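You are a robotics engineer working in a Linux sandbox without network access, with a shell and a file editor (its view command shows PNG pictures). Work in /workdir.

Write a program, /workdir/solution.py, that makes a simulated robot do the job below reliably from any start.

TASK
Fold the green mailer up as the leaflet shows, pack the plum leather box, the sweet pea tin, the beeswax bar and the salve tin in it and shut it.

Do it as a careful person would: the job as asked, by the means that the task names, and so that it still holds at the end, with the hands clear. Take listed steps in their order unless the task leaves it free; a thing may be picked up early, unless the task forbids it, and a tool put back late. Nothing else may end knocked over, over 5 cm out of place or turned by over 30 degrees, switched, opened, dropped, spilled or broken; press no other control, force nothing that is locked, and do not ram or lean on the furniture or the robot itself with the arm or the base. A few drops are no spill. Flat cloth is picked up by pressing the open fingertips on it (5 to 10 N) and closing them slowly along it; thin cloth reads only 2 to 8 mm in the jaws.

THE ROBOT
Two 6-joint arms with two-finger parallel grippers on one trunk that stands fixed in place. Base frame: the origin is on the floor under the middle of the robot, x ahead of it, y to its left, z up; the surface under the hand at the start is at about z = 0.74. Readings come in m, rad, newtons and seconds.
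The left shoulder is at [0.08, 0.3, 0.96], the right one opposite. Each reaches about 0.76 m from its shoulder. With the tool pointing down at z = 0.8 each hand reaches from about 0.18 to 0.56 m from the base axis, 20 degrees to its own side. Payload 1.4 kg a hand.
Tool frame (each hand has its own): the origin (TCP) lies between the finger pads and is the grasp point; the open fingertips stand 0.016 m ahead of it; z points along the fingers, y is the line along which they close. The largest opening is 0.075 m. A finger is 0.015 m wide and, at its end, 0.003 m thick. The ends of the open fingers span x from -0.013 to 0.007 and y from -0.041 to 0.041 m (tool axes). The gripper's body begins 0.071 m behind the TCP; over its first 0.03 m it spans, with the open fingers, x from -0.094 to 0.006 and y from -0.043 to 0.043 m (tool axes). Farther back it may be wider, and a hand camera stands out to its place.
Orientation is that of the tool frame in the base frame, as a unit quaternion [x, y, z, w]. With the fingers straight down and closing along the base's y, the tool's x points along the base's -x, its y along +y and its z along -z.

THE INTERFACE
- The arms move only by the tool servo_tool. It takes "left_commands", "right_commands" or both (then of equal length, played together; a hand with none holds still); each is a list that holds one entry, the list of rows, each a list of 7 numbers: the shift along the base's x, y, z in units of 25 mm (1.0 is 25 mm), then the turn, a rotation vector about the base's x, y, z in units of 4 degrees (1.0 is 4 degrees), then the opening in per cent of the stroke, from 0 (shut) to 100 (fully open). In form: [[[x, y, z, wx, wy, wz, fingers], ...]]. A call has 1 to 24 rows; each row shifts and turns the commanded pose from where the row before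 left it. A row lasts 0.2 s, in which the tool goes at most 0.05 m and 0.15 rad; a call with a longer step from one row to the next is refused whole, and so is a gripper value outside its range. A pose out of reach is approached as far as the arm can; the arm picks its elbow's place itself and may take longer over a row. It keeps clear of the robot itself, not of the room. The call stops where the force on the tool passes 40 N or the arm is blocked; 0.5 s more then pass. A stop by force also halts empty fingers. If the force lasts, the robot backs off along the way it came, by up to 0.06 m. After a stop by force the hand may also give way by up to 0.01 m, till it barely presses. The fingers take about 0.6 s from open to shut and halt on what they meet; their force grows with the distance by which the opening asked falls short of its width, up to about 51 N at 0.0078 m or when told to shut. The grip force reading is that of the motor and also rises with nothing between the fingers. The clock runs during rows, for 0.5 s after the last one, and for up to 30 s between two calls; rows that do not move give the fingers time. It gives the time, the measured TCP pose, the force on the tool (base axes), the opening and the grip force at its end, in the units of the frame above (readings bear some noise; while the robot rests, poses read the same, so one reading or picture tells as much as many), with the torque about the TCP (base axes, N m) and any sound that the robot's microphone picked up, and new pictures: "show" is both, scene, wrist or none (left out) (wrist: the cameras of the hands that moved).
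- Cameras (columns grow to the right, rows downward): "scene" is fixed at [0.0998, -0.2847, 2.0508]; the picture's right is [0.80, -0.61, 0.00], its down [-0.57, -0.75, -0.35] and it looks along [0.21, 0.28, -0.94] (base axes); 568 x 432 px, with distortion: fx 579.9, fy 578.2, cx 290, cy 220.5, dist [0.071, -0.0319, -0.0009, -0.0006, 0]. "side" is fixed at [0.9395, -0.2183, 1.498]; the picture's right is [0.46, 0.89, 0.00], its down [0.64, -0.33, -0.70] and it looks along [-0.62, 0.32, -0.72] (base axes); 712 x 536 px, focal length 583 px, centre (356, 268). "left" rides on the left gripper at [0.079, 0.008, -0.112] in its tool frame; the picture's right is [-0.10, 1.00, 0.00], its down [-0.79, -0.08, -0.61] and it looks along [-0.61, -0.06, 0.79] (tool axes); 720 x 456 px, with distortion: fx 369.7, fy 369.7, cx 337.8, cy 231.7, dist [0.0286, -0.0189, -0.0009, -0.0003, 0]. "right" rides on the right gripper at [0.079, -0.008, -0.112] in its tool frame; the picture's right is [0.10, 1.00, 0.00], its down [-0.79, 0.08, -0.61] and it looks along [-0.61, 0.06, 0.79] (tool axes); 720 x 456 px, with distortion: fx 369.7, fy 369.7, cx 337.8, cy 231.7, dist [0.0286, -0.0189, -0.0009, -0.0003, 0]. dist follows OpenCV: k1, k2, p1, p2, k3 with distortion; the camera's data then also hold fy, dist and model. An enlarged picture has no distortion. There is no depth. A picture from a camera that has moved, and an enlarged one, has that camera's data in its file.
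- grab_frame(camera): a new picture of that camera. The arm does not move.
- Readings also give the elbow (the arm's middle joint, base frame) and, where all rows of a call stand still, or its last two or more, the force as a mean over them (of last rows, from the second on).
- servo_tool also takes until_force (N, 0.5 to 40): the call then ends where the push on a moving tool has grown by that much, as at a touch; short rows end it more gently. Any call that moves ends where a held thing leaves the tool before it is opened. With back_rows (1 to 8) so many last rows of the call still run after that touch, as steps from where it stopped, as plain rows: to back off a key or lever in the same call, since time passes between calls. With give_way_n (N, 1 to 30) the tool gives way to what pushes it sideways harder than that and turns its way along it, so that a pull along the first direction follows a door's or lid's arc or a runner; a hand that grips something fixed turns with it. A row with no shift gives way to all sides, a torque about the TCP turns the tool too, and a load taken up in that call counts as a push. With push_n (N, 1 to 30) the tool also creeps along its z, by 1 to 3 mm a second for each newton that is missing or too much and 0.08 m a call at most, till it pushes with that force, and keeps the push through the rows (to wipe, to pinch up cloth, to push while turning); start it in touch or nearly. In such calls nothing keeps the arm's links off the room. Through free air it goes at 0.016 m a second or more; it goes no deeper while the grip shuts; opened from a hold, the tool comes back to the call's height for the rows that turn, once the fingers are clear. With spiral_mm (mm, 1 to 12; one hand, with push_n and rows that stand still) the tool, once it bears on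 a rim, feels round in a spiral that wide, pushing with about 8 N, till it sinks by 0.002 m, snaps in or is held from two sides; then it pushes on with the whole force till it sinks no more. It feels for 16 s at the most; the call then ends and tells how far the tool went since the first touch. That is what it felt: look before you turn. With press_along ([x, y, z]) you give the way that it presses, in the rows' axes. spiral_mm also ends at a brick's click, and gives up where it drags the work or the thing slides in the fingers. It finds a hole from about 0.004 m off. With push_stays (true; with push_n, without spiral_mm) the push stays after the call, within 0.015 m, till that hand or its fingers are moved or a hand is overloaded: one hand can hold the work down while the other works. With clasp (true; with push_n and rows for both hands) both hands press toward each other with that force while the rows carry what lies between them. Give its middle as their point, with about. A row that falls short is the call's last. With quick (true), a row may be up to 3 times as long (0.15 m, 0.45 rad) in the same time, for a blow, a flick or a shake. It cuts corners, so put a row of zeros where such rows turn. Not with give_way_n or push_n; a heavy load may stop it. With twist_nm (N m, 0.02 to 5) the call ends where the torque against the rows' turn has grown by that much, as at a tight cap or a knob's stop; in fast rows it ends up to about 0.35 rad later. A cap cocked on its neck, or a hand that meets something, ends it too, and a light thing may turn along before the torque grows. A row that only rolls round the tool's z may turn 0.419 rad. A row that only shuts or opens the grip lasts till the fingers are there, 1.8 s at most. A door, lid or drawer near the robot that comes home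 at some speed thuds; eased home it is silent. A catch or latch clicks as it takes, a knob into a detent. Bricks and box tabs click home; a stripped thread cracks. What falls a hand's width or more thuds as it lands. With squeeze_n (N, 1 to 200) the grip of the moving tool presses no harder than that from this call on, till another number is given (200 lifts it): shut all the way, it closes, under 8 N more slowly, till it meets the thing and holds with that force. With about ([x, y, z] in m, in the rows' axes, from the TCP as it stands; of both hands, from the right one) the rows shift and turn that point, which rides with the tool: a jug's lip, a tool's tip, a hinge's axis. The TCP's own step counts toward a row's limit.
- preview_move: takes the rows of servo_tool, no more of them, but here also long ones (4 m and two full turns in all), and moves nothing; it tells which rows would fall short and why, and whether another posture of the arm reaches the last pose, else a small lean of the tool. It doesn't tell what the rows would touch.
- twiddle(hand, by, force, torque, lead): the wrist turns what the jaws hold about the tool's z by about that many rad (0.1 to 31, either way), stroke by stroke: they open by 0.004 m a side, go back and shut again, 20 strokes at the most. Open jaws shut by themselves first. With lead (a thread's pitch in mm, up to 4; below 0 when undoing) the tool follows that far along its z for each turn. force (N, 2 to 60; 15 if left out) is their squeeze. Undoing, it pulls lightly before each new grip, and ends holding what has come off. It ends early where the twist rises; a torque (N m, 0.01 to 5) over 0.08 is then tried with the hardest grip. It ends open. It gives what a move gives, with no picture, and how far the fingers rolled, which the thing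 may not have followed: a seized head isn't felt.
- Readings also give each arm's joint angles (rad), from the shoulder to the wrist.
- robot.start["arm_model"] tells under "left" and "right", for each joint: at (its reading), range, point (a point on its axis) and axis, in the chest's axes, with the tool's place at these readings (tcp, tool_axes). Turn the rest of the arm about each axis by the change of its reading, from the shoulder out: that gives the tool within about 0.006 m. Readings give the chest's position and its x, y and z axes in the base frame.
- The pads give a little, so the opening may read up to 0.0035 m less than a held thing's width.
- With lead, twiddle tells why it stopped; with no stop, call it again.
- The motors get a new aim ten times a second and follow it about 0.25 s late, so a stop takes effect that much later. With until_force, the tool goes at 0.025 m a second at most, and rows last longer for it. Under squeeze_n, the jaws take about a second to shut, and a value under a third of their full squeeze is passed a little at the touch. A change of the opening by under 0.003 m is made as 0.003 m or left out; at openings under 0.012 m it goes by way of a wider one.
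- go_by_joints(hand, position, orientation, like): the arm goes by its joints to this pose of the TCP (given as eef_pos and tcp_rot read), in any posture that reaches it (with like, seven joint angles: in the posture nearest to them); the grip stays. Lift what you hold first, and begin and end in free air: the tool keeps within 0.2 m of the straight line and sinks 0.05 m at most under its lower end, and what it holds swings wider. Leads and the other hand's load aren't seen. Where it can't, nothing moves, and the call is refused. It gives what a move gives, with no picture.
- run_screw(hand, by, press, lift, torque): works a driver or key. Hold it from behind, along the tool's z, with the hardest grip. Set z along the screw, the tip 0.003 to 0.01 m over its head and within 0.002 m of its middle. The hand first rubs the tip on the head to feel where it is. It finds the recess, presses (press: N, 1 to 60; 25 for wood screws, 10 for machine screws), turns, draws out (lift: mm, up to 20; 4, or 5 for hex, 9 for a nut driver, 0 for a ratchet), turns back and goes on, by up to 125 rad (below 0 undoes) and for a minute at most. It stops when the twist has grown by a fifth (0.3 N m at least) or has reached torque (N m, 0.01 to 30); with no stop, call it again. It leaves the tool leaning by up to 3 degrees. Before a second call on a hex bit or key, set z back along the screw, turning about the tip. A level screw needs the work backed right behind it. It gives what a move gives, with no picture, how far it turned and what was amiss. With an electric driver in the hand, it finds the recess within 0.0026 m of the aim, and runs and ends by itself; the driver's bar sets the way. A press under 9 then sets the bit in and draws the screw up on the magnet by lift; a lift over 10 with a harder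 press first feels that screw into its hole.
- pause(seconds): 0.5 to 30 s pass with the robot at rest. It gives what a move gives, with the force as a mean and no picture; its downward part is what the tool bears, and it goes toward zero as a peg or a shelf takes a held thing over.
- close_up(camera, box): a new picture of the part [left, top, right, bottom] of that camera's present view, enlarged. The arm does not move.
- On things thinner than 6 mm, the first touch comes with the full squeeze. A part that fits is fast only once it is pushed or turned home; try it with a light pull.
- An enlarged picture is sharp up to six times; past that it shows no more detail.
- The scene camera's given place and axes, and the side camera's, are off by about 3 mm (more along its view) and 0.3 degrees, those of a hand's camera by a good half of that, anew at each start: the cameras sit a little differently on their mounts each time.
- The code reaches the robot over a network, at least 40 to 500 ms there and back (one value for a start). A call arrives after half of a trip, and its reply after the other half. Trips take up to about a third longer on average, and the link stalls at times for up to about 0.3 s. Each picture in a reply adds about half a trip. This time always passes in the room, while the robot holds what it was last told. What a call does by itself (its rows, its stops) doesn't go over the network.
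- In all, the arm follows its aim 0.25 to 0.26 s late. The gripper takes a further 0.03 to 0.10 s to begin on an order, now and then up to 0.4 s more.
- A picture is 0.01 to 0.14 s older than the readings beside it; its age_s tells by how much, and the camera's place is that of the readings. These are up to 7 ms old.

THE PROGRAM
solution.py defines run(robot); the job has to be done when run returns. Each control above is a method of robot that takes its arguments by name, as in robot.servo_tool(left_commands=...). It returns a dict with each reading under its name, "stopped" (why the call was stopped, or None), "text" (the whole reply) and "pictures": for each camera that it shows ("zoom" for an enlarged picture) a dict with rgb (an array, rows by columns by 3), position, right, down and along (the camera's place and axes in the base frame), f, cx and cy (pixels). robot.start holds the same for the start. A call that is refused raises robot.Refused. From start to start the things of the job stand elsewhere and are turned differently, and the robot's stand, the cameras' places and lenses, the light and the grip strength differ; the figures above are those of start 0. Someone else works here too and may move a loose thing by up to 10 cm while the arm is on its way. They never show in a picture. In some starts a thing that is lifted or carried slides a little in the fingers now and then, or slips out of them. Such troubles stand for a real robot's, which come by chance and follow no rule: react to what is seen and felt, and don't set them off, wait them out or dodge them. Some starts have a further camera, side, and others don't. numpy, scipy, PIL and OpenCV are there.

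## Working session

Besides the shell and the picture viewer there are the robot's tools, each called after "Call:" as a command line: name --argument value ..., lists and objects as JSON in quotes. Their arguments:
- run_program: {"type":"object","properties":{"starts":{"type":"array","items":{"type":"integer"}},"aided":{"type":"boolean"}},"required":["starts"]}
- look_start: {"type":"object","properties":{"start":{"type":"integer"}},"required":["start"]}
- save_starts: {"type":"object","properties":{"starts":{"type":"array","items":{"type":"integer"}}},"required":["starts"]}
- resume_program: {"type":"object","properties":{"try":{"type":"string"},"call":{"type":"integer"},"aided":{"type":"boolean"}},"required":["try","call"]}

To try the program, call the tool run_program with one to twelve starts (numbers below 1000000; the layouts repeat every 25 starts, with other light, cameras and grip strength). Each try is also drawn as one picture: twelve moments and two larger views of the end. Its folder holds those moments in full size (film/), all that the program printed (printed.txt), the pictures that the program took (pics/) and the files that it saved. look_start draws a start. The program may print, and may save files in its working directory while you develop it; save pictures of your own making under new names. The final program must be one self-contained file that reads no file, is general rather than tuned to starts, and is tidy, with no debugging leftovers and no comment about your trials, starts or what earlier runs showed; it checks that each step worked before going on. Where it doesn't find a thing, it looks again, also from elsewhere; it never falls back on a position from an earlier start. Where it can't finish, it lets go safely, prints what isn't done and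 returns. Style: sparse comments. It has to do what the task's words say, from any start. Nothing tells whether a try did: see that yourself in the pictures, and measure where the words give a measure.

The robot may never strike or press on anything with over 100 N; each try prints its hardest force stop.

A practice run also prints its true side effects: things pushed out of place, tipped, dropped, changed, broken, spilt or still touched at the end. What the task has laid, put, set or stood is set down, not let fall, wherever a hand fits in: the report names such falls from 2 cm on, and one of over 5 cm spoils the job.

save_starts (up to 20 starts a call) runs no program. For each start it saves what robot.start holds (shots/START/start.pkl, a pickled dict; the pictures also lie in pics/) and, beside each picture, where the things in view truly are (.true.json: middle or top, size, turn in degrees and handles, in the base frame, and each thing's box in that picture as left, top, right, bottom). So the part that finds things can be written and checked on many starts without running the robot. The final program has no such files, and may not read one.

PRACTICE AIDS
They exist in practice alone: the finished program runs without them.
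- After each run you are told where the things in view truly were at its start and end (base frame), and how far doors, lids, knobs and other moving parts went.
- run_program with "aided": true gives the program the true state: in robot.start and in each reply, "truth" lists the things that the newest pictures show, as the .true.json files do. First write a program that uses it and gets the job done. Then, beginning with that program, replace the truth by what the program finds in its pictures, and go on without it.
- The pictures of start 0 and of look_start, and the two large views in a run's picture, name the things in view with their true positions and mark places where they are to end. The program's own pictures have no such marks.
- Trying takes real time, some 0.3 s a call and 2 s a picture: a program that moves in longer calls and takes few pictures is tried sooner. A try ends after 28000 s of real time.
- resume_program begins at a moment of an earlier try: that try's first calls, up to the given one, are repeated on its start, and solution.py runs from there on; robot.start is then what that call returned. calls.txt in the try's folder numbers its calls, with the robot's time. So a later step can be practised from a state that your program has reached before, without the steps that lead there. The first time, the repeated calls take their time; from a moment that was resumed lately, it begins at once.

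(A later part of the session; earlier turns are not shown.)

```bash
cd /workdir; cat src/d_view.py src/e_motion.py src/f_sight.py
```

```text
CHEST = pose(p=(0, 0, 0.96))
CORNERS = np.array([[a, b, c] for a in (-1, 1) for b in (-1, 1) for c in (-1, 1)])


class View:
    """A picture with its camera, and its pixels sorted by colour."""

    def __init__(self, camera, picture, arm=None):
        axes = np.c_[picture['right'], picture['down'], picture['along']]
        self.camera, self.T = camera, pose(Rot.from_matrix(axes).as_matrix(), picture['position'])
        self.mount, self.q = (inv(joint_frames(camera, arm.q)[0]) @ self.T, arm.links) if arm else (self.T, None)
        self.f = np.array([picture['f'], picture.get('fy') or picture['f']])
        self.c = np.array([picture['cx'], picture['cy']]) - 0.5
        self.dist = np.zeros(5) if picture.get('dist') is None else np.array(picture['dist'], float)
        self.rgb = cv2.GaussianBlur(np.asarray(picture['rgb'], np.float32), (0, 0), 0.7)
        self.shape = self.rgb.shape[:2]
        r, g, b = cv2.split(self.rgb)
        self.tint = g - np.maximum(r, b)
        self.green = self.tint / (self.rgb.max(-1) + 12)
        self.hidden = np.zeros(self.shape, np.uint8)

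    def pixels(self, X):
        """Pixels of points given in the camera's frame."""
        z = np.maximum(X[..., 2], 0.004)
        x, y = X[..., 0] / z, X[..., 1] / z
        k1, k2, p1, p2, k3 = self.dist
        r2 = np.minimum(x * x + y * y, 1.8)
        g = 1 + r2 * (k1 + r2 * (k2 + r2 * k3))
        xy = np.stack([x * g + p1 * 2 * x * y + p2 * (r2 + 2 * x * x), y * g + p1 * (r2 + 2 * y * y) + p2 * 2 * x * y], -1)
        return xy * self.f + self.c

    def project(self, X):
        return self.pixels(apply(inv(self.T), X))

    def depth(self, X):
        return (X - self.T[:3, 3]) @ self.T[:3, 2]

    def sample(self, image, uv, outside=0):
        flat = np.ascontiguousarray(uv, np.float32).reshape(-1, 2)
        padded = np.resize(flat, (max(1, -(-len(flat) // 1000)), 1000, 2))
        got = cv2.remap(image, padded, None, cv2.INTER_LINEAR, borderMode=cv2.BORDER_CONSTANT, borderValue=outside)
        return got.reshape((-1,) + image.shape[2:])[:len(flat)].reshape(uv.shape[:-1] + image.shape[2:])

    def shows(self, uv):
        return self.sample(self.hidden, uv, 1) == 0

    def hide(self, balls, boxes):
        self.hidden[:] = 0
        if self.camera in HANDS:
            self.hidden[int(0.775 * self.shape[0]):] = 1
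        for X, radii in balls:
            for uv, z, r in zip(self.project(X), self.depth(X), radii):
                if z > r + 0.03 and np.abs(uv).max() < 3000:
                    cv2.circle(self.hidden, tuple(np.round(uv).astype(int)), int(self.f[0] * (1.15 * r + 0.003) / z), 1, -1)
        for T, half in boxes:
            X = apply(T, CORNERS * half)
            if self.depth(X).min() > 0.03:
                cv2.fillConvexPoly(self.hidden, cv2.convexHull(np.clip(self.project(X), -9e3, 9e3).astype(np.int32)), 1)

    def edges(self, poses, names):
        """For each panel: the points where its face should be seen to end, and the way out in the picture."""
        eye, found = self.T[:3, 3], []
        for name in names:
            panel, T = PANELS[name], poses[name]
            spots = panel.spots + CARD * EZ * (apply(inv(T), eye)[2] > 0)
            X, out = apply(T, spots), panel.normals @ T[:3, :3].T
            sight = eye - X
            sight /= np.linalg.norm(sight, axis=1)[:, None]
            uv, scale = self.project(X), self.f[0] / np.maximum(self.depth(X), 0.01)
            along = np.cross(T[:3, 2], out)
            t = self.project(X + 0.001 * along) - uv
            n = np.c_[t[:, 1], -t[:, 0]] / (np.linalg.norm(t, axis=1)[:, None] + 1e-9)
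            n *= np.where(((self.project(X + 0.001 * out) - uv) * n).sum(1) < 0, -1, 1)[:, None]
            ok = (self.depth(X) > 0.04) & self.shows(uv) & (np.abs(sight @ T[:3, 2]) * scale > 70)
            across = np.cross(along, sight)
            across *= (np.sign((across * out).sum(1)) / (np.linalg.norm(across, axis=1) + 1e-9))[:, None]
            rim = np.abs((across @ T[:3, 2])) * CARD * scale * ((sight * out).sum(1) > 0) * panel.cut
            found.append((name, spots[ok], X[ok], uv[ok], n[ok], across[ok] / scale[ok, None], rim[ok]))
        edges = []
        for name, spots, X, uv, n, pixel, rim in found:
            if len(X):
                front = first_hit(eye, np.r_[X - 2 * pixel, X + 2.5 * pixel], poses, name).reshape(2, -1)
                ok = (front.min(0) > 0.998) & ((rim > 1.3) | (front[1] == np.inf))
                edges.append((name, spots[ok], uv[ok], n[ok]))
        return edges

    def green_ends(self, uv, n, reach):
        """How far along n the nearest end of the green lies; nan where there is none within reach."""
        most = int(reach.max())
        offsets = np.arange(-most - 3, most + 4)
        line = uv[:, None] + offsets[:, None] * n[:, None]
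        green, tint, clear = self.sample(self.green, line), self.sample(self.tint, line), self.shows(line)
        drop = tint[:, 2:-4] - tint[:, 4:-2]
        before, after = np.maximum(green[:, :-6], green[:, 1:-5]), np.minimum(green[:, 4:-2], green[:, 5:-1])
        good = (before > 0.06) & (after < 0.45 * before) & clear[:, :-6] & clear[:, 6:] & (drop > 3)
        good[:, 1:-1] &= (drop[:, 1:-1] >= drop[:, :-2]) & (drop[:, 1:-1] > drop[:, 2:])
        good[:, [0, -1]] = False
        good &= np.abs(offsets[3:-3]) <= reach[:, None]
        k = np.clip(np.where(good, np.abs(offsets[3:-3]), 1e3).argmin(1), 1, 2 * most - 1)
        a, b, c = (drop[np.arange(len(k)), k + d] for d in (-1, 0, 1))
        return np.where(good.any(1), offsets[k + 3] + 0.5 * (a - c) / np.minimum(a - 2 * b + c, -1e-6), np.nan)


def twists(axes, points):
    return np.c_[axes, np.cross(points, axes)]


def slides(axes):
    return np.c_[np.zeros((len(axes), 3)), axes]


def nudge(T, d):
    return T @ pose(rot(d[3:], 1), d[:3])


class Belief:
    """What is known of the joints' offsets, the cameras' places, the mailer's place and its fold angles."""

    def __init__(self):
        def mount(shift, turn):
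            return [shift / 1000] * 3 + [rad(turn)] * 3

        parts = {'place': [0.015, 0.015, rad(3)], 'scene': mount(5, 0.3), 'side': mount(5, 0.3), 'trunk': mm(5, 3, 3, 3, 5, 25)}
        for hand in HANDS:
            parts.update({hand + ' joints': mm(20, 8, 10, 32, 30, 50), hand: mount(1.7, 0.2), hand + ' play': mount(0.6, 0.14)})
        parts.update({name: [rad(0.1)] for name in FOLDS})
        ends = np.cumsum([len(part) for part in parts.values()])
        self.at = {name: slice(end - len(part), end) for (name, part), end in zip(parts.items(), ends)}
        self.first = np.concatenate(list(parts.values()))
        self.x, self.P = np.zeros(ends[-1]), np.diag(self.first ** 2)
        self['trunk'][:] = mm(0, 1, -3, 0, -24, 0)
        for hand in HANDS:
            self[hand + ' joints'][:] = mm(0, 10, -6, 0, 0, 0)

    def __getitem__(self, name):
        return self.x[self.at[name]]

    def set(self, name, value, sigma):
        at = self.at[name]
        self.x[at], self.P[at], self.P[:, at] = value, 0, 0
        self.P[at, at] = np.diag(np.broadcast_to(np.square(sigma), at.stop - at.start))

    def loosen(self, name, sigma):
        at = self.at[name]
        self.P[at, at] += np.diag(np.broadcast_to(np.square(sigma), at.stop - at.start))

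    def doubt(self, name):
        return np.sqrt(np.diag(self.P)[self.at[name]])

    @property
    def M(self):
        x, y, yaw = self['place']
        return pose(rot(EZ, yaw), (x, y, TABLE_Z))

    @property
    def angles(self):
        return {name: float(deg(self[name][0])) for name in FOLDS}

    def poses(self, changes=None):
        return panel_poses(self.M, {**self.angles, **(changes or {})})

    @property
    def trunk(self):
        return nudge(CHEST, self['trunk']) @ inv(CHEST)

    def tool(self, hand, q):
        return self.trunk @ joint_frames(hand, q + self[hand + ' joints'])[0]

    def joints(self, hand, T):
        return solve_joints(hand, inv(self.trunk) @ T) - self[hand + ' joints']

    def aim(self, view):
        """Put the view's camera where it is believed to be; returns how each unknown moves the world in it."""
        camera, moves = view.camera, np.zeros((len(self.x), 6))
        if camera in HANDS:
            T, points, axes = joint_frames(camera, view.q + self[camera + ' joints'])
            view.T = nudge(self.trunk @ T @ view.mount, self[camera] + self[camera + ' play'])
            moves[self.at[camera + ' joints']] = -twists(axes @ self.trunk[:3, :3].T, apply(self.trunk, points))
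            moves[self.at['trunk']] = -np.r_[slides(np.eye(3)), twists(np.eye(3), CHEST[:3, 3])]
        else:
            view.T = nudge(view.mount, self[camera])
        axes = view.T[:3, :3].T
        for name in (camera, camera + ' play'):
            if name in self.at:
                moves[self.at[name]] = -np.r_[slides(axes), twists(axes, view.T[:3, 3])]
        moves[self.at['place']] = np.r_[slides([EX, EY]), twists([EZ], self.M[:3, 3])]
        return moves

    def rows(self, view, moves, poses, name, spots, n):
        X = apply(poses[name], spots)
        uv = view.project(X)
        slope = np.stack([((view.project(X + 1e-4 * e) - uv) * n).sum(1) / 1e-4 for e in np.eye(3)], 1)
        moves = moves.copy()
        for fold in PANELS[name].chain:
            T = poses[fold]
            moves[self.at[fold]] = twists([T[:3, :3] @ PANELS[fold].axis], apply(T, PANELS[fold].point))
        return np.c_[np.cross(X, slope), slope] @ moves.T, np.hypot(0.6, 0.0004 * np.linalg.norm(slope, axis=1))

    def fit(self, views, schedule=(1, 0.7, 0.5, 0.3, 0.17, 0.08, 0, 0)):
        """Fit all unknowns to the card's edges; returns for each panel how many were expected and found."""
        for hand in HANDS:
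            self.set(hand + ' play', 0, self.first[self.at[hand + ' play']])
        prior, root = self.x.copy(), np.linalg.cholesky(self.P + 1e-14 * np.eye(len(self.x)))
        H, u = np.eye(len(prior)), np.zeros(len(prior))
        for share in schedule:
            poses, parts, tally = self.poses(), [], {name: np.zeros(2) for name in PANELS}
            for view in views:
                moves = self.aim(view)
                for name, spots, uv, n in view.edges(poses, PANELS):
                    if len(spots):
                        J, noise = self.rows(view, moves, poses, name, spots, n)
                        J = J @ root
                        reach = np.clip(2.5 * share * np.linalg.norm(J, axis=1), 2 + 2 * noise, 55)
                        off = view.green_ends(uv, n, reach)
                        ok = np.isfinite(off)
                        tally[name] += len(ok), (np.abs(off[ok]) < 2.5 * noise[ok]).sum()
                        parts.append((J[ok], off[ok], np.maximum(noise, reach / 5)[ok]))
            if not parts:
                break
            J, off, scale = (np.concatenate(part) for part in zip(*parts))
            step = np.zeros(len(u))
            for _ in range(6):
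                w = 0.25 / (scale ** 2 + (off - J @ step) ** 2)
                H = J.T @ (w[:, None] * J) + np.eye(len(u))
                step = np.linalg.solve(H, J.T @ (w * off) - u)
            u += step
            self.x = prior + root @ u
        self.P = root @ np.linalg.solve(H, root.T)
        for view in views:
            self.aim(view)
        return tally

    def probes(self, view):
        """Points that should look green (+1) and points round them that should not (-1), in the mailer's frame."""
        poses = self.poses()
        inner = [apply(poses[name], (panel.spots - 0.008 * panel.normals)[::4]) for name, panel in PANELS.items() if 'top' not in name]
        outer = [apply(poses[name], (panel.spots + 0.012 * panel.normals)[::3]) for name, panel in PANELS.items()]
        inner, outer = np.concatenate(inner), np.concatenate(outer)
        outer = outer[first_hit(view.T[:3, 3], outer, poses) == np.inf]
        weights = np.r_[np.full(len(inner), 1 / len(inner)), np.full(len(outer), -1 / max(len(outer), 1))]
        return apply(inv(self.M), np.r_[inner, outer]), weights

    def search(self, views, span, turn):
        """Move the mailer to where its shape covers the green best; returns how well, from -1 to 1."""
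        for step in (0.016, 0.004):
            shifts = np.arange(-span, span + 1e-6, step)
            shifts = np.stack(np.meshgrid(shifts, shifts, [0]), -1).reshape(-1, 1, 3)
            turns = steps(-turn, turn, 5 * step)
            score, seen = np.zeros((2, len(turns), len(shifts)))
            for view in views:
                X, weights = self.probes(view)
                green = np.clip(view.green / 0.05 - 1, -1, 1) * (view.hidden == 0)
                for k, angle in enumerate(turns):
                    uv = view.project(apply(self.M @ pose(rot(EZ, angle)), X) + shifts)
                    score[k] += view.sample(green, uv) @ weights
                    seen[k] += view.shows(uv) @ np.abs(weights)
            k, best = np.unravel_index((score / np.sqrt(seen + 0.3)).argmax(), score.shape)
            self.x[self.at['place']] += (*shifts[best, 0, :2], turns[k])
            span, turn = step, 5 * step
        return score[k, best] / (seen[k, best] + 0.1)

    def support(self, views, changes):
        """How many more of the edges that depend on these fold angles are seen than missed."""
        names = [name for name, panel in PANELS.items() if set(changes) & set(panel.chain)]
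        poses, score = self.poses(changes), 0
        for view in views:
            edges = view.edges(poses, names)
            if sum(len(edge[1]) for edge in edges):
                X = np.concatenate([apply(poses[name], spots) for name, spots, _, _ in edges])
                uv, n = (np.concatenate([edge[k] for edge in edges]) for k in (2, 3))
                reach = 2 + 0.002 * view.f[0] / view.depth(X)
                off = np.nan_to_num(view.green_ends(uv, n, reach), nan=99)
                score += (np.maximum(1 - (off / reach) ** 2, 0) - 0.4).sum()
        return score

    def scan(self, views, fold):
        """Set a fold to the angle at which the most of its edges are seen."""
        now, doubt = deg(self[fold][0]), deg(self.doubt(fold)[0])
        angles = steps(-3, min(max(now + 25, 45), 150), 3)
        scores = [self.support(views, {fold: angle}) - 2 * np.log1p(((angle - now) / doubt) ** 2 / 2) for angle in angles]
        self.set(fold, rad(angles[np.argmax(scores)]), rad(min(doubt, 4)))


FLEX, BACKLASH = mm(1.3, 1.3, 1.3, 9, 14, 10), mm(2.7, 0.7, 0, 2.2, 1.8, 1.8)
FRICTION, FRICTION_RISE = mm(6.3, 9.5, 1, 9, 9, 9), mm(1.5, 1.6, 3.5, 6, 9, 6)
WRIST_LAG = np.array([0, 0, 0, 0.8, 0.8, 0.8])


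def loads(hand, q, push):
    """Torque on each joint from the arm's weight and from the fingertips' push."""
    T, points, axes = joint_frames(hand, q)
    masses = ((1.4, points[1:3].mean(0), 2), (1.0, points[2:4].mean(0), 3), (0.45, points[4], 4), (0.9, apply(T, (-0.03, 0, -0.09)), 6))
    weight = sum(9.81 * mass * np.cross(centre - points, axes)[:, 2] * (np.arange(6) < joints) for mass, centre, joints in masses)
    return weight - give(hand, q, push) * STIFFNESS


def slack(load, way):
    """How far each link stands from where its motor reads."""
    return FLEX * load + BACKLASH * np.clip(4 * load - way * np.maximum(1 - np.abs(4 * load), 0), -1, 1)


class Aim:
    """A wanted true tool pose, with the jaws' opening and the force that the fingertips are to exert."""

    def __init__(self, T, gap=None, push=(0, 0, 0), rows=0.01):
        self.T, self.gap, self.push, self.rows = T, gap, np.array(push, float), rows


class Arm:
    """Turns wanted poses into commands that allow for the joints' offsets, friction and softness."""

    def __init__(self, hand, reading, belief):
        self.hand, self.belief = hand, belief
        self.read(reading)
        self.restart(STROKE)

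    def read(self, reading):
        self.q = np.delete(reading[self.hand + '_joint angles'], 2)
        self.gap = reading[self.hand + '_finger_gap']
        self.force = np.array(reading[self.hand + '_ft_force'])

    def restart(self, gap):
        self.way, self.trim, self.push = np.zeros(6), np.zeros(6), np.zeros(3)
        self.wanted, self.path = self.q, self.links
        self.sent, self.aim = joint_frames(self.hand, self.q)[0], Aim(self.T, gap)

    @property
    def links(self):
        return self.q + slack(loads(self.hand, self.q, self.push), self.way)

    @property
    def T(self):
        return self.belief.tool(self.hand, self.links)

    def command(self, aim):
        """The joint angles that are wanted, and those to be asked for."""
        q = self.belief.joints(self.hand, aim.T)
        moved, load = q - self.path, loads(self.hand, q, aim.push)
        self.way = np.clip(self.way + moved / 0.002, -1, 1)
        self.trim = self.trim * np.exp(-np.abs(moved) / 0.03)
        self.path, self.wanted, self.aim, self.push = q, q - slack(load, self.way), aim, aim.push
        return q, self.wanted + self.way * (FRICTION + FRICTION_RISE * np.abs(load)) + self.trim + give(self.hand, q, aim.push)

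    def correct(self):
        """Lean on each joint that has stuck short of its place."""
        miss = self.wanted - self.q
        off = np.abs(miss) > np.array([1.5, 1.5, 1.5, 3, 3, 8]) / 1000
        turned = off & (np.sign(miss) != self.way)
        self.trim = np.where(turned, 0, self.trim + off * np.clip(miss, -0.012, 0.012))
        self.way = np.where(off, np.sign(miss), self.way)

    def follow(self, aims):
        """The poses to ask for, with a lead for the wrist, which lags behind the other joints."""
        first = self.path
        path, asked = (np.array(part) for part in zip(*map(self.command, aims)))
        path = np.vstack([first, path, path[-1]])
        asked += WRIST_LAG * (path[2:] - path[:-2]) / 2
        return joint_frames(self.hand, np.clip(asked, Q_MIN + 0.01, Q_MAX - 0.01))[0]

    def rows_to(self, T, gap, n):
        rows, self.sent = [row(self.sent, T, gap, n)] * n, T
        return rows


def row(A, B, gap, parts=1):
    shift, turn = (B[:3, 3] - A[:3, 3]) / 0.025, deg(rotvec(B[:3, :3] @ A[:3, :3].T)) / 4
    return [float(v) for v in (*shift / parts, *turn / parts, np.clip(100 * gap / STROKE, 0, 100))]


def spread(last, path, step, turn):
    """One aim a row along a list of aims, at an even pace."""
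    aims = [last]
    for aim in path:
        aims.append(Aim(aim.T, aims[-1].gap if aim.gap is None else aim.gap, aim.push, aim.rows))
    lengths = [max(d / step, a / turn, np.linalg.norm(A.push - B.push) / 8, B.rows)
               for A, B in zip(aims, aims[1:]) for d, a in [distance(A.T, B.T)]]
    marks = np.r_[0, np.cumsum(lengths)]

    def at(share):
        k = min(np.searchsorted(marks, share * marks[-1] - 1e-9), len(lengths))
        A, B, t = aims[k - 1], aims[k], (share * marks[-1] - marks[k - 1]) / lengths[k - 1]
        return Aim(between(A.T, B.T, t), A.gap + t * (B.gap - A.gap), A.push + t * (B.push - A.push))

    return marks[-1], at


class Rig:
    def __init__(self, robot):
        self.robot, self.belief = robot, Belief()
        self.arms = {hand: Arm(hand, robot.start, self.belief) for hand in HANDS}

    def call(self, control, **arguments):
        reply = getattr(self.robot, control)(**arguments)
        if 'left_joint angles' in reply:
            for arm in self.arms.values():
                arm.read(reply)
        return reply

    def move(self, paths, step=0.025, turn=0.11, rest=0, **options):
        """Take the hands together along their lists of aims."""
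        saved = {hand: dict(vars(arm)) for hand, arm in self.arms.items()}
        paths = {hand: spread(self.arms[hand].aim, path, step, turn) for hand, path in paths.items()}
        count = int(np.ceil(max(length for length, _ in paths.values())))
        aims = {hand: [at(min(k / count, 1)) for k in range(1, count + rest + 2)] for hand, (_, at) in paths.items()}
        asked = {hand: self.arms[hand].follow(aims[hand]) for hand in paths}
        rows, sent = {hand: [] for hand in paths}, {hand: [] for hand in HANDS}
        for k in range(count + rest + 1):
            n = int(np.ceil(max(max(d / 0.049, a / 0.148, 1) for hand in paths for d, a in [distance(self.arms[hand].sent, asked[hand][k])])))
            for hand in paths:
                rows[hand] += self.arms[hand].rows_to(asked[hand][k], aims[hand][k].gap, n)
            for hand, arm in self.arms.items():
                sent[hand] += [arm.sent] * n
        if not self.allowed({hand: np.array(poses) for hand, poses in sent.items()}, saved):
            for hand, arm in self.arms.items():
                vars(arm).update(saved[hand])
            raise Failure('the arms would come too near each other')
        for first in range(0, len(sent['left']), 24):
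            reply = self.call('servo_tool', **{hand + '_commands': [r[first:first + 24]] for hand, r in rows.items()}, **options)
            if reply['stopped'] or 'out of reach' in reply['text']:
                for hand in paths:
                    self.realign(hand, reply['stopped'])
                raise Stopped(f"a hand was held up ({reply['stopped'] or 'out of reach'})")

    def allowed(self, sent, saved):
        """Where the way is tight, ask the robot whether it would follow it."""
        balls = {hand: body(hand, solve_joints(hand, poses), self.arms[hand].aim.gap, COARSE) for hand, poses in sent.items()}
        room = apart(*balls.values())
        for X, radii in balls.values():
            room = np.minimum(room, stand_room(X, radii))
        tight = [k for k in np.argsort(room)[:8] if room[k] < 0.012]
        if not tight:
            return True
        rows = {}
        for hand, poses in sent.items():
            picked = [saved[hand]['sent'], *poses[sorted({*tight, *range(0, max(tight), len(poses) // 15 + 1)})]]
            rows[hand + '_commands'] = [[row(A, B, self.arms[hand].aim.gap) for A, B in zip(picked, picked[1:])]]
        return 'fall short' not in self.call('preview_move', **rows)['text']

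    def realign(self, hand, stopped):
        arm = self.arms[hand]
        T = joint_frames(hand, arm.q)[0]
        if not stopped:
            with suppress(self.robot.Refused):
                self.call('go_by_joints', hand=hand, position=T[:3, 3].tolist(),
                          orientation=Rot.from_matrix(T[:3, :3]).as_quat().tolist())
        arm.restart(arm.aim.gap)
        arm.sent = T

    def settle(self, hands, within=0.002, tries=2):
        for _ in range(tries):
            late = [hand for hand in hands if distance(self.arms[hand].T, self.arms[hand].aim.T)[0] > within]
            if not late:
                return
            for hand in late:
                self.arms[hand].correct()
            self.move({hand: [self.arms[hand].aim] for hand in late})


class Sight(Rig):
    """Keeps the belief up to date from pictures."""

    def __init__(self, robot):
        super().__init__(robot)
        self.things, self.fixtures, self.fixed = {}, [], {}

    def view(self, camera, picture):
        view = View(camera, picture, self.arms.get(camera))
        self.belief.aim(view)
        balls = [body(hand, arm.links + self.belief[hand + ' joints'], arm.gap, FINE) for hand, arm in self.arms.items()]
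        view.hide([(apply(self.belief.trunk, X[0]), radii) for X, radii in balls], STAND[:1] + list(self.things.values()))
        return view

    def grab(self, camera):
        return self.view(camera, self.call('grab_frame', camera=camera)['pictures'][camera])

    def zoom(self, camera, points):
        """An enlarged view of these points by a fixed camera."""
        whole = self.fixed[camera]
        uv, size = whole.project(points), np.array(whole.shape[::-1])
        half = np.clip((np.ptp(uv, axis=0) / size).max() + 0.06, 0.17, 1) * size / 2
        middle = np.clip((uv.min(0) + uv.max(0)) / 2, half, size - half)
        box = [int(v) for v in (*(middle - half), *(middle + half))]
        return self.view(camera, self.call('close_up', camera=camera, box=box)['pictures']['zoom'])

    def outline(self):
        return np.concatenate([apply(T, PANELS[name].spots[::6]) for name, T in self.belief.poses().items()])

    def look(self, cameras=None, folds=()):
        """Refit the mailer to new pictures, after a search over the angles of the folds named."""
        views = [self.grab(camera) if camera in HANDS else self.zoom(camera, self.outline())
                 for camera in cameras or (*self.fixed, *HANDS)]
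        for fold in folds:
            self.belief.scan(views, fold)
        return self.belief.fit(views)
```

```bash
cd /workdir; cat src/g_work.py src/h_job.py
```

```text
def facing(z, x):
    z = unit(z)
    x = unit(x - z * (z @ x))
    return np.c_[x, np.cross(z, x), z]


def by_tip(R, point, tip=TIP):
    return pose(R, point - R @ tip)


def upright(most):
    return ORIENTATIONS[-ORIENTATIONS[:, 2, 2] > np.cos(rad(most))]


def crease(fold, angle):
    """About the torque that bends a crease on."""
    return PANELS[fold].length * (0.75 + angle / 400)


def rest_after(angle):
    return 0.58 * (angle - 12)


DIRECTIONS = np.array([unit(d) for d in product((-1, -0.4, 0, 0.4, 1), repeat=3) if max(map(abs, d)) == 1])
HOLD, CLAMP, SQUEEZE, SPAN = 20, 14, 28, 0.07
ROUTES = ((0.02, 12), (0.008, 150), (0.002, 150))
# Rolling a side: angles of its two top creases, the fingertip's place on the inner wall, tilt, push, the outer finger's place.
ROLL = ((23, 9, 41, 11, 2, 200), (50, 12, 40, 11, 2.6, 200), (76, 15, 38, 12, 3, 200), (90, 28, 38, 11, 3.3, 124),
        (90, 48, 42, 7, 3, 114), (90, 66, 47, 3, 3, 111), (90, 80, 50, 0, 3, 110))
STEPWISE = False
SIDES = {hand: [f'{hand} {name}' for name in ('outer', 'top', 'inner')] for hand in HANDS}
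HOLDING = np.array([rot(EZ, rad(turn)) @ DOWN @ rot(EY, rad(lean)) for turn in range(0, 360, 30) for lean in (-12, 0, 12, 24)])
PARKED = {hand: Aim(pose(facing(-EZ, np.array([-0.5, s, 0])), (0.31, 0.3 * s, 0.93)), 0.04) for hand, s in SIDE.items()}


class Plan:
    """A stroke of one hand from a free entry on, with the pose in which the other hand holds the mailer down."""

    def __init__(self, cost, hand, entry, path, hold=None):
        self.cost, self.hand, self.entry, self.path, self.hold = cost, hand, entry, path, hold


class Key:
    """A moment of a stroke across a crease. The fingertip's place and its push are given outward and up."""

    def __init__(self, state, tip, tilt, gap, push):
        self.state, self.tip, self.tilt, self.gap, self.push = state, np.array(tip), tilt, gap, push


def best_plan(plans, what, good=10):
    found = []
    for plan in filter(None, plans):
        found.append(plan)
        if plan.cost < good:
            break
    if not found:
        raise Failure(f'no hand can get at the {what}')
    return min(found, key=lambda plan: plan.cost)


class Hands(Sight):
    """Travel through free space, and holding the mailer down."""

    holding, depth = None, 0

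    def space(self, changes=None, without=()):
        panels = {name: T for name, T in self.belief.poses(changes).items() if name not in without}
        return Space(panels, self.fixtures + list(self.things.values()))

    def grips(self, hand):
        return self.holding == hand and self.arms[hand].aim.gap < 0.005

    def room(self, hand, changes=None, without=(), alone=False):
        """The space of a working hand, beside the other one where that grips a wall or is to be parked."""
        other, space = OTHER[hand], self.space(changes, without)
        aim = self.arms[other].aim if self.grips(other) else PARKED[other] if alone else None
        return space.beside(other, aim.T, aim.gap, aim.push) if aim else space

    def ways(self, goals):
        """Clear ways for the hands, taken in the order given, or None."""
        now, ways, alone = {hand: arm.aim for hand, arm in self.arms.items()}, {}, self.space()
        for hand, goal in goals.items():
            other, gap = now[OTHER[hand]], goal.gap
            space = alone.beside(OTHER[hand], other.T, other.gap, other.push)
            if space.cost(hand, goal.T[None], gap)[0] > alone.cost(hand, goal.T[None], gap)[0] + TIGHT:
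                return None
            gaps = {now[hand].gap, gap}
            way = next(filter(None, (route(hand, now[hand].T, goal.T, gaps, space, *ask) for ask in ROUTES)), None)
            if not way:
                return None
            near = sum(space.cost(hand, np.array(way), max(gaps), extra) > 30 for extra in (0.018, 0.035))
            pace = 0.45 + 0.45 * np.max([np.pad(near, 2)[k:k + len(way)] for k in (1, 2, 3)], 0)
            ways[hand] = [Aim(T, gap if k > len(way) // 3 else now[hand].gap, rows=pace[k]) for k, T in enumerate(way)] + [goal]
            now[hand] = goal
        return ways

    def together(self, ways):
        balls = []
        for hand, way in ways.items():
            at = spread(self.arms[hand].aim, way, 0.045, 0.135)[1]
            balls.append(body(hand, solve_joints(hand, np.array([at(t).T for t in np.arange(1, 20) / 20])), STROKE, COARSE))
        return apart(*balls).min() > ARM_MARGIN

    def arrange(self, goals, last=False):
        """Bring the hands to these aims through free space."""
        goals = {hand: goal for hand, goal in goals.items()
                 if max(*distance(self.arms[hand].aim.T, goal.T), abs(self.arms[hand].aim.gap - goal.gap)) > 1e-4}
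        if not goals:
            return
        if self.holding in goals:
            self.let_go()
        ways = self.ways(goals) or len(goals) > 1 and self.ways(dict(reversed(goals.items())))
        if not ways:
            if last:
                raise Failure('there is no clear way for the hands')
            self.arrange(PARKED, True)
            return self.arrange(goals, True)
        for batch in [ways] if len(ways) > 1 and self.together(ways) else [dict([way]) for way in ways.items()]:
            self.move(batch, 0.045, 0.135)

    def way_off(self, hand, T, gap, space):
        """The nearest free pose to which a hand gets straight from where it touches."""
        lengths = np.arange(0.007, 0.08, 0.007)
        poses = pose(p=DIRECTIONS[:, None] * lengths[:, None]) @ T
        pierced = space.pierced(hand, np.concatenate([[[T]] * len(poses), poses], 1), gap)
        best = np.argsort(space.cost(hand, poses[:, 1], gap, 0.009) + 1e4 * pierced[:, 3])[:36]
        poses = poses[best]
        cost = space.cost(hand, poses.reshape(-1, 4, 4), gap, 0.009).reshape(poses.shape[:2]) + 1e4 * pierced[best]
        total = np.cumsum(cost, 1) / 4 + 6 * cost + 400 * lengths + 3 * (poses[:, -1:, :3, 3] - T[:3, 3]) @ T[:3, 2] / lengths[-1]
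        return poses[:, 2:].reshape(-1, 4, 4)[total[:, 2:].argmin()]

    def holder(self, hand, names, spaces, points, pushes):
        """The best pose in which an open hand holds the mailer down against these pushes, its lack of room and its drawbacks."""
        M, poses = self.belief.M, self.belief.poses()
        grid = np.array([(x, y, CARD) for x in np.arange(-0.05, 0.26, 0.025) for y in np.arange(-0.224, 0.23, 0.032)])
        T = M @ by_tip(HOLDING[None], grid[:, None]).reshape(-1, 4, 4)
        if self.holding == hand:
            T = np.r_[T, [self.arms[hand].aim.T]]
        for jaw in (1, -1):
            tips = T[:, :3] @ (0, jaw * SPAN / 2, TIP[2], 1)
            T = T[np.min([PANELS[name].beyond(apply(inv(poses[name]), tips)[:, :2]) for name in names], 0) < -0.009]
        twist = np.abs(np.cross(T[:, None, :3, 3] - points, pushes)[..., 2]).max(1)
        wish = (twist / 0.12) ** 2 + (deg(np.arccos(-T[:, 2, 2])) / 8) ** 2 + 4 * np.any(T != self.arms[hand].aim.T, (1, 2))
        strokes = np.stack([pose(p=0.03 * EZ) @ T] + [T] * len(spaces), 1)
        best, worst = choose(hand, strokes, [Station(spaces[0], SPAN)] + [Station(space, SPAN, -HOLD * EZ) for space in spaces], wish)
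        return T[best], worst, wish[best]

    def held(self, cost, hand, entry, path, states, supports=('floor',)):
        """The plan for a stroke through these states with a hold by the other hand, or None."""
        if self.grips(OTHER[hand]):
            return Plan(cost, hand, entry, path)
        spaces = [self.space(state).beside(hand, aim.T, aim.gap, aim.push) for state, aim in zip(states, path)]
        points, pushes = np.array([apply(aim.T, TIP) for aim in path]), np.array([aim.push for aim in path])
        hold, tight, drawback = self.holder(OTHER[hand], supports, spaces, points, pushes)
        log('   plan', hand, round(cost), round(tight), round(drawback, 1), (apply(inv(self.belief.M), hold[:3, 3]) * 1000).round())
        return Plan(cost + tight + drawback, hand, entry, path, hold) if tight < TIGHT else None

    def begin(self, plan, force=HOLD):
        """Go to the plan's entry, hold the mailer down, look from close by and move the plan to where the mailer is seen."""
        other, before, goals = OTHER[plan.hand], self.belief.M, {plan.hand: plan.entry}
        if plan.hold is None:
            if not self.grips(other):
                goals = {other: PARKED[other], **goals}
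        elif self.holding != other or np.any(plan.hold != self.arms[other].aim.T):
            goals[other] = Aim(shifted(plan.hold, 0.03 * EZ), SPAN)
        self.arrange(goals)
        if plan.hold is not None and self.holding != other:
            self.arrange({other: Aim(shifted(plan.hold, 0.03 * EZ), SPAN)})
            self.move({other: [Aim(shifted(plan.hold, 0.009 * EZ))]}, 0.012)
            self.touch({other: [Aim(plan.hold), Aim(plan.hold, SPAN, -2 * EZ, 3), Aim(plan.hold, SPAN, -force * EZ)]})
            self.holding = other
        self.look([plan.hand])
        change = self.belief.M @ inv(before)
        return [Aim(change @ aim.T, aim.gap, change[:3, :3] @ aim.push) for aim in plan.path]

    def touch(self, paths):
        """A slow move into contact; a force stop at the first touch is no harm."""
        try:
            self.move(paths, 0.003)
        except Stopped:
            self.move(paths, 0.002)

    def let_go(self):
        hand = self.holding
        if hand:
            T, gripped, self.holding = self.arms[hand].aim.T, self.grips(hand), None
            if gripped:
                self.move({hand: [Aim(T, push=-EZ / 2)]})
                self.move({hand: [Aim(T, min(self.arms[hand].gap + 0.024, STROKE))]}, squeeze_n=200)
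                self.move({hand: [Aim(shifted(T, -self.depth * T[:3, 2]))]}, 0.015)
            else:
                self.move({hand: [Aim(T, push=-2 * EZ), Aim(shifted(T, 0.005 * EZ), rows=1.5), Aim(shifted(T, 0.03 * EZ))]}, 0.02)

    def creased(self, state):
        for fold, angle in state.items():
            self.belief.set(fold, max(self.belief[fold][0], rad(rest_after(angle))), rad(4 + angle / 25))


class Work(Hands):
    """The strokes that fold the card."""

    def edge_keys(self, fold, name, spot, way, finger, angles, force, depth, tilt, gap, bend=()):
        """Keys that push a panel's edge up; force, depth, tilt and gap are tables over the angle."""
        keys, start, sunk = [], angles[0], None
        for angle in angles:
            state = {fold: angle, **{other: max(self.belief.angles[other], min(0.8 * (angle - start), most)) for other, most in zip(bend, (24, 11))}}
            edge = apply(panel_poses(np.eye(4), {**self.belief.angles, **state})[name], spot)
            u, z, sunk = edge @ way, edge[2], min(edge[2], 0.015) if sunk is None else sunk
            push, deep, lean, wide = (np.interp(angle, *table) for table in (force, depth, tilt, gap))
            need = crease(fold, angle) * min((angle - start) / (12 + start), 1)
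            lift = max((need - push * z) / max(u - PANELS[fold].point @ way, 0.01), -0.3 * push)
            deep, lean = max(deep / 1000, sunk), rad(lean)
            u += (finger < 0) * (0.003 + 0.107 * deep) - deep * np.sin(lean)
            keys.append(Key(state, (u, max(z - deep * np.cos(lean), 0)), deg(lean), wide / 1000, (-push, lift)))
        return keys

    def plan_across(self, hand, way, finger, keys, places, leans, touched, supports=('floor',)):
        """The best stroke through the keys by the outer (1) or the inner (-1) finger.

        Places along the crease and pairs of first and last sideways leans come with what each costs."""
        M, first = self.belief.M, keys[0]
        out, along = M[:3, :3] @ way, M[:3, :3] @ np.cross(EZ, way)
        keys = [Key(first.state, first.tip + offset, first.tilt, first.gap, (0, 0)) for offset in ((0.011, 0.035), (0.011, 0))] + keys
        shares = np.clip((np.array([max(key.state.values()) + sum(key.state.values()) for key in keys]) - 50) / 90, 0, 1)
        strokes, wish = [], []
        for (place, dislike), sign, (start, end, strain) in product(places, (1, -1), leans):
            strokes.append([])
            wish.append(dislike + strain)
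            for key, share in zip(keys, shares):
                lean = start + share * (end - start)
                R = rot(along, rad(key.tilt)) @ rot(out, rad(lean)) @ facing(-EZ, sign * along)
                tip = TIP + (0.006 * np.clip(-sign * lean / 4, -1, 1) * (1 - share), finger * sign * key.gap / 2, 0)
                strokes[-1].append(by_tip(R, M[:3, 3] + key.tip[0] * out + place * along + key.tip[1] * EZ, tip))
        pushes = [key.push[0] * out + key.push[1] * EZ for key in keys]
        stations = [Station(self.room(hand, key.state, touched * (k > 1)), key.gap, push) for k, (key, push) in enumerate(zip(keys, pushes))]
        best, worst = choose(hand, np.array(strokes), stations, wish)
        log('   across', hand, round(worst), round(wish[best], 1), str(list(product(places, (1, -1), leans))[best]).replace('np.float64', ''))
        if worst < TIGHT:
            entry, *path = (Aim(T, key.gap, push) for T, key, push in zip(strokes[best], keys, pushes))
            return self.held(worst + wish[best], hand, entry, path, [key.state for key in keys[1:]], supports)

    def meet(self, plan, force=HOLD):
        """Set a finger against the edge; returns the rest of the stroke, moved to where the edge was felt."""
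        hand, (beside, edge, *arc) = plan.hand, self.begin(plan, force)
        out = unit(beside.T[:3, 3] - edge.T[:3, 3])
        down = -2 * EZ * (apply(beside.T, TIP)[2] < TABLE_Z + 0.006)
        self.move({hand: [Aim(shifted(beside.T, 0.008 * EZ))]}, 0.012)
        self.settle([hand], 0.004)
        self.touch({hand: [Aim(beside.T, push=down)]})
        if not down.any():
            return [edge, *arc]
        self.move({hand: [Aim(edge.T, push=0.75 * down), Aim(edge.T, push=edge.push + down / 2)]}, 0.005)
        miss = self.arms[hand].T[:3, 3] - edge.T[:3, 3]
        log('   miss', (miss @ self.belief.M[:3, :3] * 1000).round(1))
        if abs(miss @ out) < 0.011:
            return [Aim(shifted(aim.T, miss), aim.gap, aim.push) for aim in arc]

    def leave(self, hand, out):
        T = self.arms[hand].aim.T
        self.move({hand: [Aim(shifted(T, d * out + h * EZ)) for d, h in ((0.003, 0), (0.014, 0.012), (0.014, 0.03))]}, 0.015)

    def plan_pry(self, hand, wall):
        ear, way = f'{hand} {wall} ear', SIDE[hand] * EY
        keys = self.edge_keys(ear, ear, 0.1666 * way, way, 1, steps(0, 44, 9), ((0, 44), (5, 4.4)), ([0], [0]), ([0], [5]), ([0], [50]))
        places = [(SIDE[hand] * PANELS[wall].axis[1] * x, 0) for x in mm(88, 96, 104)]
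        return self.plan_across(hand, way, 1, keys, places, [(a, a, (a / 3) ** 2) for a in range(-12, 13, 4)], [ear], ('floor', wall))

    def pry(self, plan):
        """Lift a flat panel by the friction of a finger pad against its edge."""
        arc = self.meet(plan)
        if arc and STEPWISE:
            for aim in arc:
                self.move({plan.hand: [aim]}, 0.009)
                self.report()
        elif arc:
            self.move({plan.hand: arc}, 0.009)
            self.report()
        self.leave(plan.hand, SIDE[plan.hand] * self.belief.M[:3, 1])

    def plan_grip(self, hand):
        """A grip on the front wall, from its present slant to upright."""
        M, s, now = self.belief.M, SIDE[hand], self.belief.angles['front']
        axis, angles = (PANELS['front'].point, EY), steps(max(now, min(now + 25, 62)), 91, 12)
        strokes, wish = [], []
        for y, lean in product((45, 60, 75), (8, 16, 24)):
            upright = by_tip(rot(EX, -s * rad(lean)) @ facing(-EZ, s * EY), mm(-66.5, s * y, 41))
            arc = [hinge(*axis, rad(a - 90)) @ upright for a in angles]
            first = by_tip(arc[0][:3, :3], apply(hinge(*axis, rad(now - 90)) @ upright, TIP))
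            strokes.append(M @ [shifted(first, -0.05 * first[:3, 2]), first, *arc])
            wish.append(((y - 60) / 10) ** 2 + ((lean - 16) / 5) ** 2)
        stations = [Station(self.room(hand, None, without, True), 0.04) for without in ([], ['front'])]
        stations += [Station(self.space({'front': a}, ['front']), 0, -CLAMP * EZ * (a > 90)) for a in angles]
        best, worst = choose(hand, np.array(strokes), stations, wish)
        log('   grip', hand, round(worst), best)
        if worst < TIGHT:
            entry, first, *arc = strokes[best]
            return Plan(worst, hand, Aim(entry, 0.04), [Aim(first, 0.04)] + [Aim(T, 0, -3 * EZ) for T in arc])

    def grip_front(self, plan):
        """Grip the front wall and stand it upright; this hand then holds the mailer."""
        hand, (first, shut, *arc) = plan.hand, self.begin(plan)
        self.move({hand: [Aim(shifted(first.T, -0.03 * first.T[:3, 2]))]}, 0.012)
        self.settle([hand], 0.004)
        self.move({hand: [first]}, 0.012)
        self.move({hand: [Aim(first.T, 0.018), Aim(shut.T, 0, -EZ, 3)]}, rest=2, squeeze_n=40)
        self.let_go()
        self.move({hand: arc + [Aim(arc[-1].T, 0, -CLAMP * EZ)]}, 0.008, 0.06)
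        self.holding, self.depth = hand, 0.045
        self.belief.set('front', rad(90), rad(3))

    def plan_flap(self, hand, force=4.5, tilt=5):
        outer, top, inner = SIDES[hand]
        way = SIDE[hand] * EY
        keys = self.edge_keys(outer, inner, 0.2483 * way, way, 1, (0, 4, 9, 16, 24, 33, 44, 56), ((10, 35, 60), (force, 2.8, 1.5)),
                              ((24, 56), (0, 12)), ([0], [tilt]), ([0], [60]), (top, inner))
        leans = [(-SIDE[hand] * a, -SIDE[hand] * b, (a / 3) ** 2 + ((b - a) / 12) ** 2) for a in range(-4, 13, 4) for b in range(-8, 33, 8)]
        return self.plan_across(hand, way, 1, keys, [(x, 0) for x in mm(-16, -8, 0, 8, 16)], leans, SIDES[hand])

    def plan_side(self, hand):
        outer, top, inner = SIDES[hand]
        way = SIDE[hand] * EY
        keys = self.edge_keys(outer, inner, 0.2483 * way, way, -1, steps(self.belief.angles[outer], 80, 12), ((35, 60), (2.2, 1.4)),
                              ([0], [24]), ([0], [11]), ((35, 70), (52, 70)), (top, inner))
        for first, second, radius, tilt, force, outside in ROLL:
            state = {outer: 90, top: first, inner: second}
            frame = panel_poses(np.eye(4), state)[inner]
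            tip = apply(frame, (0.1831 + radius / 1000) * way)
            u, push = tip @ way + 0.003 * (first < 70), force * frame[:3, 2]
            keys.append(Key(state, (u, tip[2]), tilt, min(outside / 1000 - u, 0.07), (min(push @ way, 0), push[2])))
        places = [(x, 0) for x in mm(-16, -8, 0, 8, 16)]
        leans = [(-SIDE[hand] * a, -SIDE[hand] * b, ((b - a) / 12) ** 2 + (b / 12) ** 2) for a in range(0, 33, 8) for b in range(-8, 41, 8)]
        return self.plan_across(hand, way, -1, keys, places, leans, [outer, top, inner, f'{hand} front ear', f'{hand} back ear'])

    def roll_side(self, plan):
        """Pry a side up, roll its inner wall over and squeeze it home; this hand then grips the side."""
        hand, arc = plan.hand, self.meet(plan)
        out = SIDE[hand] * self.belief.M[:3, 1]
        if not arc:
            return self.leave(hand, out)
        if STEPWISE:
            for k in range(0, len(arc), 2):
                self.move({hand: arc[k:k + 2]}, 0.012)
                self.report()
        else:
            self.move({hand: arc}, 0.012)
        last = arc[-1]
        self.move({hand: [Aim(shifted(last.T, (last.gap / 2 - 0.006) * out), 0, -2 * EZ, 3)]}, rest=3, squeeze_n=35)
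        self.let_go()
        self.holding, self.depth = hand, 0.07
        self.move({hand: [Aim(self.arms[hand].aim.T, 0, -CLAMP * EZ)]})
        for name in ('outer', 'top', 'inner'):
            self.belief.set(f'{hand} {name}', rad(90), rad(3))
        return True

    def plan_hoist(self, hand, wall, angle):
        M, s, angles = self.belief.M, SIDE[hand], steps(self.belief.angles[wall], angle, 12)
        turns = np.array([hinge(PANELS[wall].point, PANELS[wall].axis, rad(a)) for a in angles])
        options = list(product((1, -1), range(-8, 49, 8)))
        grips = [by_tip(rot(EX, -s * rad(lean)) @ facing(-EZ, x * EY), mm(-100 * PANELS[wall].axis[1], s * (133 - lean / 6), 3.3 + 0.1 * abs(lean)))
                 for x, lean in options]
        strokes = np.array([M @ turns[0] @ np.concatenate([[shifted(T, 0.04 * EZ)], inv(turns[0]) @ turns @ T]) for T in grips])
        stations = [Station(self.room(hand, alone=True), STROKE)]
        stations += [Station(self.room(hand, {wall: a}, [f'{hand} {wall} ear'], True), 0.064) for a in angles]
        best, worst = choose(hand, strokes, stations, [(lean / 12) ** 2 for _, lean in options])
        log('   hoist', hand, wall, angle, round(worst), options[best])
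        if worst < TIGHT:
            entry, *path = strokes[best]
            return Plan(worst, hand, Aim(entry, STROKE), [Aim(T, STROKE, -1.3 * EZ) for T in path])

    def hoist(self, plan):
        """Start a wall's fold by taking its raised ear by both edges and turning it; returns the way it went."""
        hand, (grip, *arc) = plan.hand, self.begin(plan)
        self.move({hand: [Aim(shifted(grip.T, 0.022 * EZ))]}, 0.012)
        self.settle([hand], 0.003)
        self.move({hand: [Aim(shifted(grip.T, 0.007 * EZ))]}, 0.008)
        self.touch({hand: [Aim(grip.T, push=-EZ)]})
        self.move({hand: [Aim(grip.T, 0, -EZ)]}, rest=2, squeeze_n=SQUEEZE)
        self.holding, self.depth = hand, 0.058
        if self.arms[hand].gap < 0.05:
            return self.let_go()
        self.move({hand: [Aim(aim.T, 0, aim.push) for aim in arc]}, 0.01, 0.08)
        self.report()
        return arc

    def behind(self, hand, names, spot, frame):
        """Puts the shut fingers, however they are turned, against the panels' outer face with their tips at the spot."""
        centres, radii, jaws = FINE[hand]
        near = (jaws != 0) & (centres[:, 2] > -0.03)
        centres, radii = centres[near] - TIP, radii[near]

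        def place(R):
            X = centres @ R.transpose(0, 2, 1) @ frame[:3, :3]
            flat = (X[..., :2] + spot[:2]).reshape(-1, 2)
            over = np.min([PANELS[name].beyond(flat) for name in names], 0).reshape(X.shape[:2]) < 0.003
            sink = np.where(over, X[..., 2] + radii, 0).max(1)
            points = apply(frame, spot) - sink[:, None] * frame[:3, 2]
            return by_tip(R, points), (sink / 0.003) ** 2 + 8 * (1 + R[:, 2, 2]) ** 2 + 4 * (1 - R[:, :, 2] @ frame[:3, 2])

        return place

    def plan_push(self, hand, names, spots, states, supports=('floor',)):
        frames = [self.belief.poses(state)[names[0]] for state in states]
        spots, stations, other = np.broadcast_to(spots, (len(states), 3)), [], OTHER[hand]
        for k, (state, frame, spot) in enumerate(zip(states, frames, spots)):
            a, b = max(k - 1, 0), max(k, 1)
            work = sum(crease(fold, state[fold]) * rad(states[b][fold] - states[a][fold]) for fold in state)
            push = min(k, 1) * work / np.linalg.norm(apply(frames[b], spot) - apply(frames[a], spot)) * frame[:3, 2]
            stations.append(Station(self.room(hand, state), 0, push, self.behind(hand, names, spot, frame)))
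        path, worst = steer(hand, stations)
        for again in (True, False):
            if worst > TIGHT:
                log('   steer', hand, worst)
                return None
            aims = [Aim(T, 0, station.push) for T, station in zip(path, stations)]
            plan = self.held(worst, hand, None, aims, states, supports)
            if plan:
                space = self.room(hand) if plan.hold is None else self.space().beside(other, plan.hold, SPAN, -HOLD * EZ)
                plan.entry, plan.states = Aim(self.way_off(hand, path[0], 0, space), 0), states
                return plan
            if again:
                points, pushes = np.array([T[:3, 3] for T in path]), np.array([station.push for station in stations])
                guess = [station.space.beside(hand, by_tip(facing(f[:3, 2] * 0.3 - EZ - 0.7 * SIDE[hand] * EY, -EX), p), 0)
                         for station, f, p in zip(stations, frames, points)]
                hold = self.holder(other, supports, guess, points, pushes)[0]
                for station in stations:
                    station.space = station.space.beside(other, hold, SPAN, -HOLD * EZ)
                path, worst = steer(hand, stations)

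    def push(self, plan, press=0.0):
        """Fold through the plan's states with shut fingertips."""
        hand, path = plan.hand, self.begin(plan)
        self.move({hand: path[:1]}, 0.008)
        if STEPWISE:
            for k in range(1, len(path), 2):
                self.move({hand: path[k:k + 2]}, 0.014)
                self.report()
        else:
            self.move({hand: path[1:]}, 0.014)
        last = path[-1]
        if press:
            self.move({hand: [Aim(last.T, 0, last.push + press * unit(last.push))]}, rest=1)
        self.report()
        self.creased(plan.states[-1])
        rests, other = self.belief.angles, self.arms[OTHER[hand]].aim
        back = [aim.T for aim, state in zip(path, plan.states) if any(state[fold] > rests[fold] - 25 for fold in state)]
        off = self.way_off(hand, back[0], 0, self.space().beside(OTHER[hand], other.T, other.gap, other.push))
        self.move({hand: [Aim(T) for T in back[::-1] + [off]]}, 0.025)


class Job(Work):
    def find_mailer(self, views):
        belief = self.belief
        belief.set('place', (0.38, 0, 0), belief.first[belief.at['place']])
        if belief.search(views, 0.208, rad(45)) < 0.4:
            return False
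        seen, found = sum(belief.fit(views).values())
        return found > max(40, 0.5 * seen)

    def lookouts(self, turn, lean, height, aside):
        """Clear poses from which the hands' cameras see the blank."""
        middle, space, aims = apply(self.belief.M, (0.03, 0, 0)), self.space(), {}
        for hand, s in SIDE.items():
            R = rot(EZ, -s * rad(turn)) @ DOWN @ rot(EY, rad(lean[0])) @ rot(EX, s * rad(lean[1]))
            wanted = middle + 0.11 * R[:, 0] * (1, 1, 0) + (0, s * aside, height)
            offsets = np.array(list(product(steps(-0.1, 0.1, 0.025), s * steps(0, 0.12, 0.03), (0, 0.03))))
            T = pose(R, wanted + offsets)
            cost = space.cost(hand, T, SPAN, 0.012) + 1e3 * (s * (T[:, 1, 3] - middle[1] / 2) < 0.12)
            aims[hand] = Aim(T[(cost + 100 * np.linalg.norm(offsets, axis=1)).argmin()], SPAN)
            space = space.beside(hand, aims[hand].T, SPAN)
        return aims

    def survey(self):
        pictures = self.robot.start['pictures']
        self.fixed = {camera: self.view(camera, pictures[camera]) for camera in ('scene', 'side') if camera in pictures}
        if not self.find_mailer([self.fixed['scene']]):
            self.move({hand: [Aim(shifted(arm.T, 0.03 * EZ)), PARKED[hand]] for hand, arm in self.arms.items()})
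            if not self.find_mailer([self.grab(camera) for camera in self.fixed]):
                raise Failure('the flat mailer was not found')
        else:
            self.belief.fit([self.view(camera, picture) for camera, picture in pictures.items() if camera != 'scene'])
        M = self.belief.M
        self.fixtures = [(M @ pose(rot(EY, rad(27)), (0.335, 0, 0)) @ pose(p=(0.1, 0, 0.1)), mm(100, 500, 260)),
                         (M @ pose(p=(0.1, -0.65, 0)), mm(400, 200, 150))]
        for arm in self.arms.values():
            arm.aim = Aim(arm.T, STROKE)
        for lookout in ((100, (10, 10), 0.1, 0.06), (30, (0, -14), 0.13, 0.08), (85, (-12, 0), 0.08, 0.03)):
            self.arrange(self.lookouts(*lookout))
            self.look(HANDS)
```

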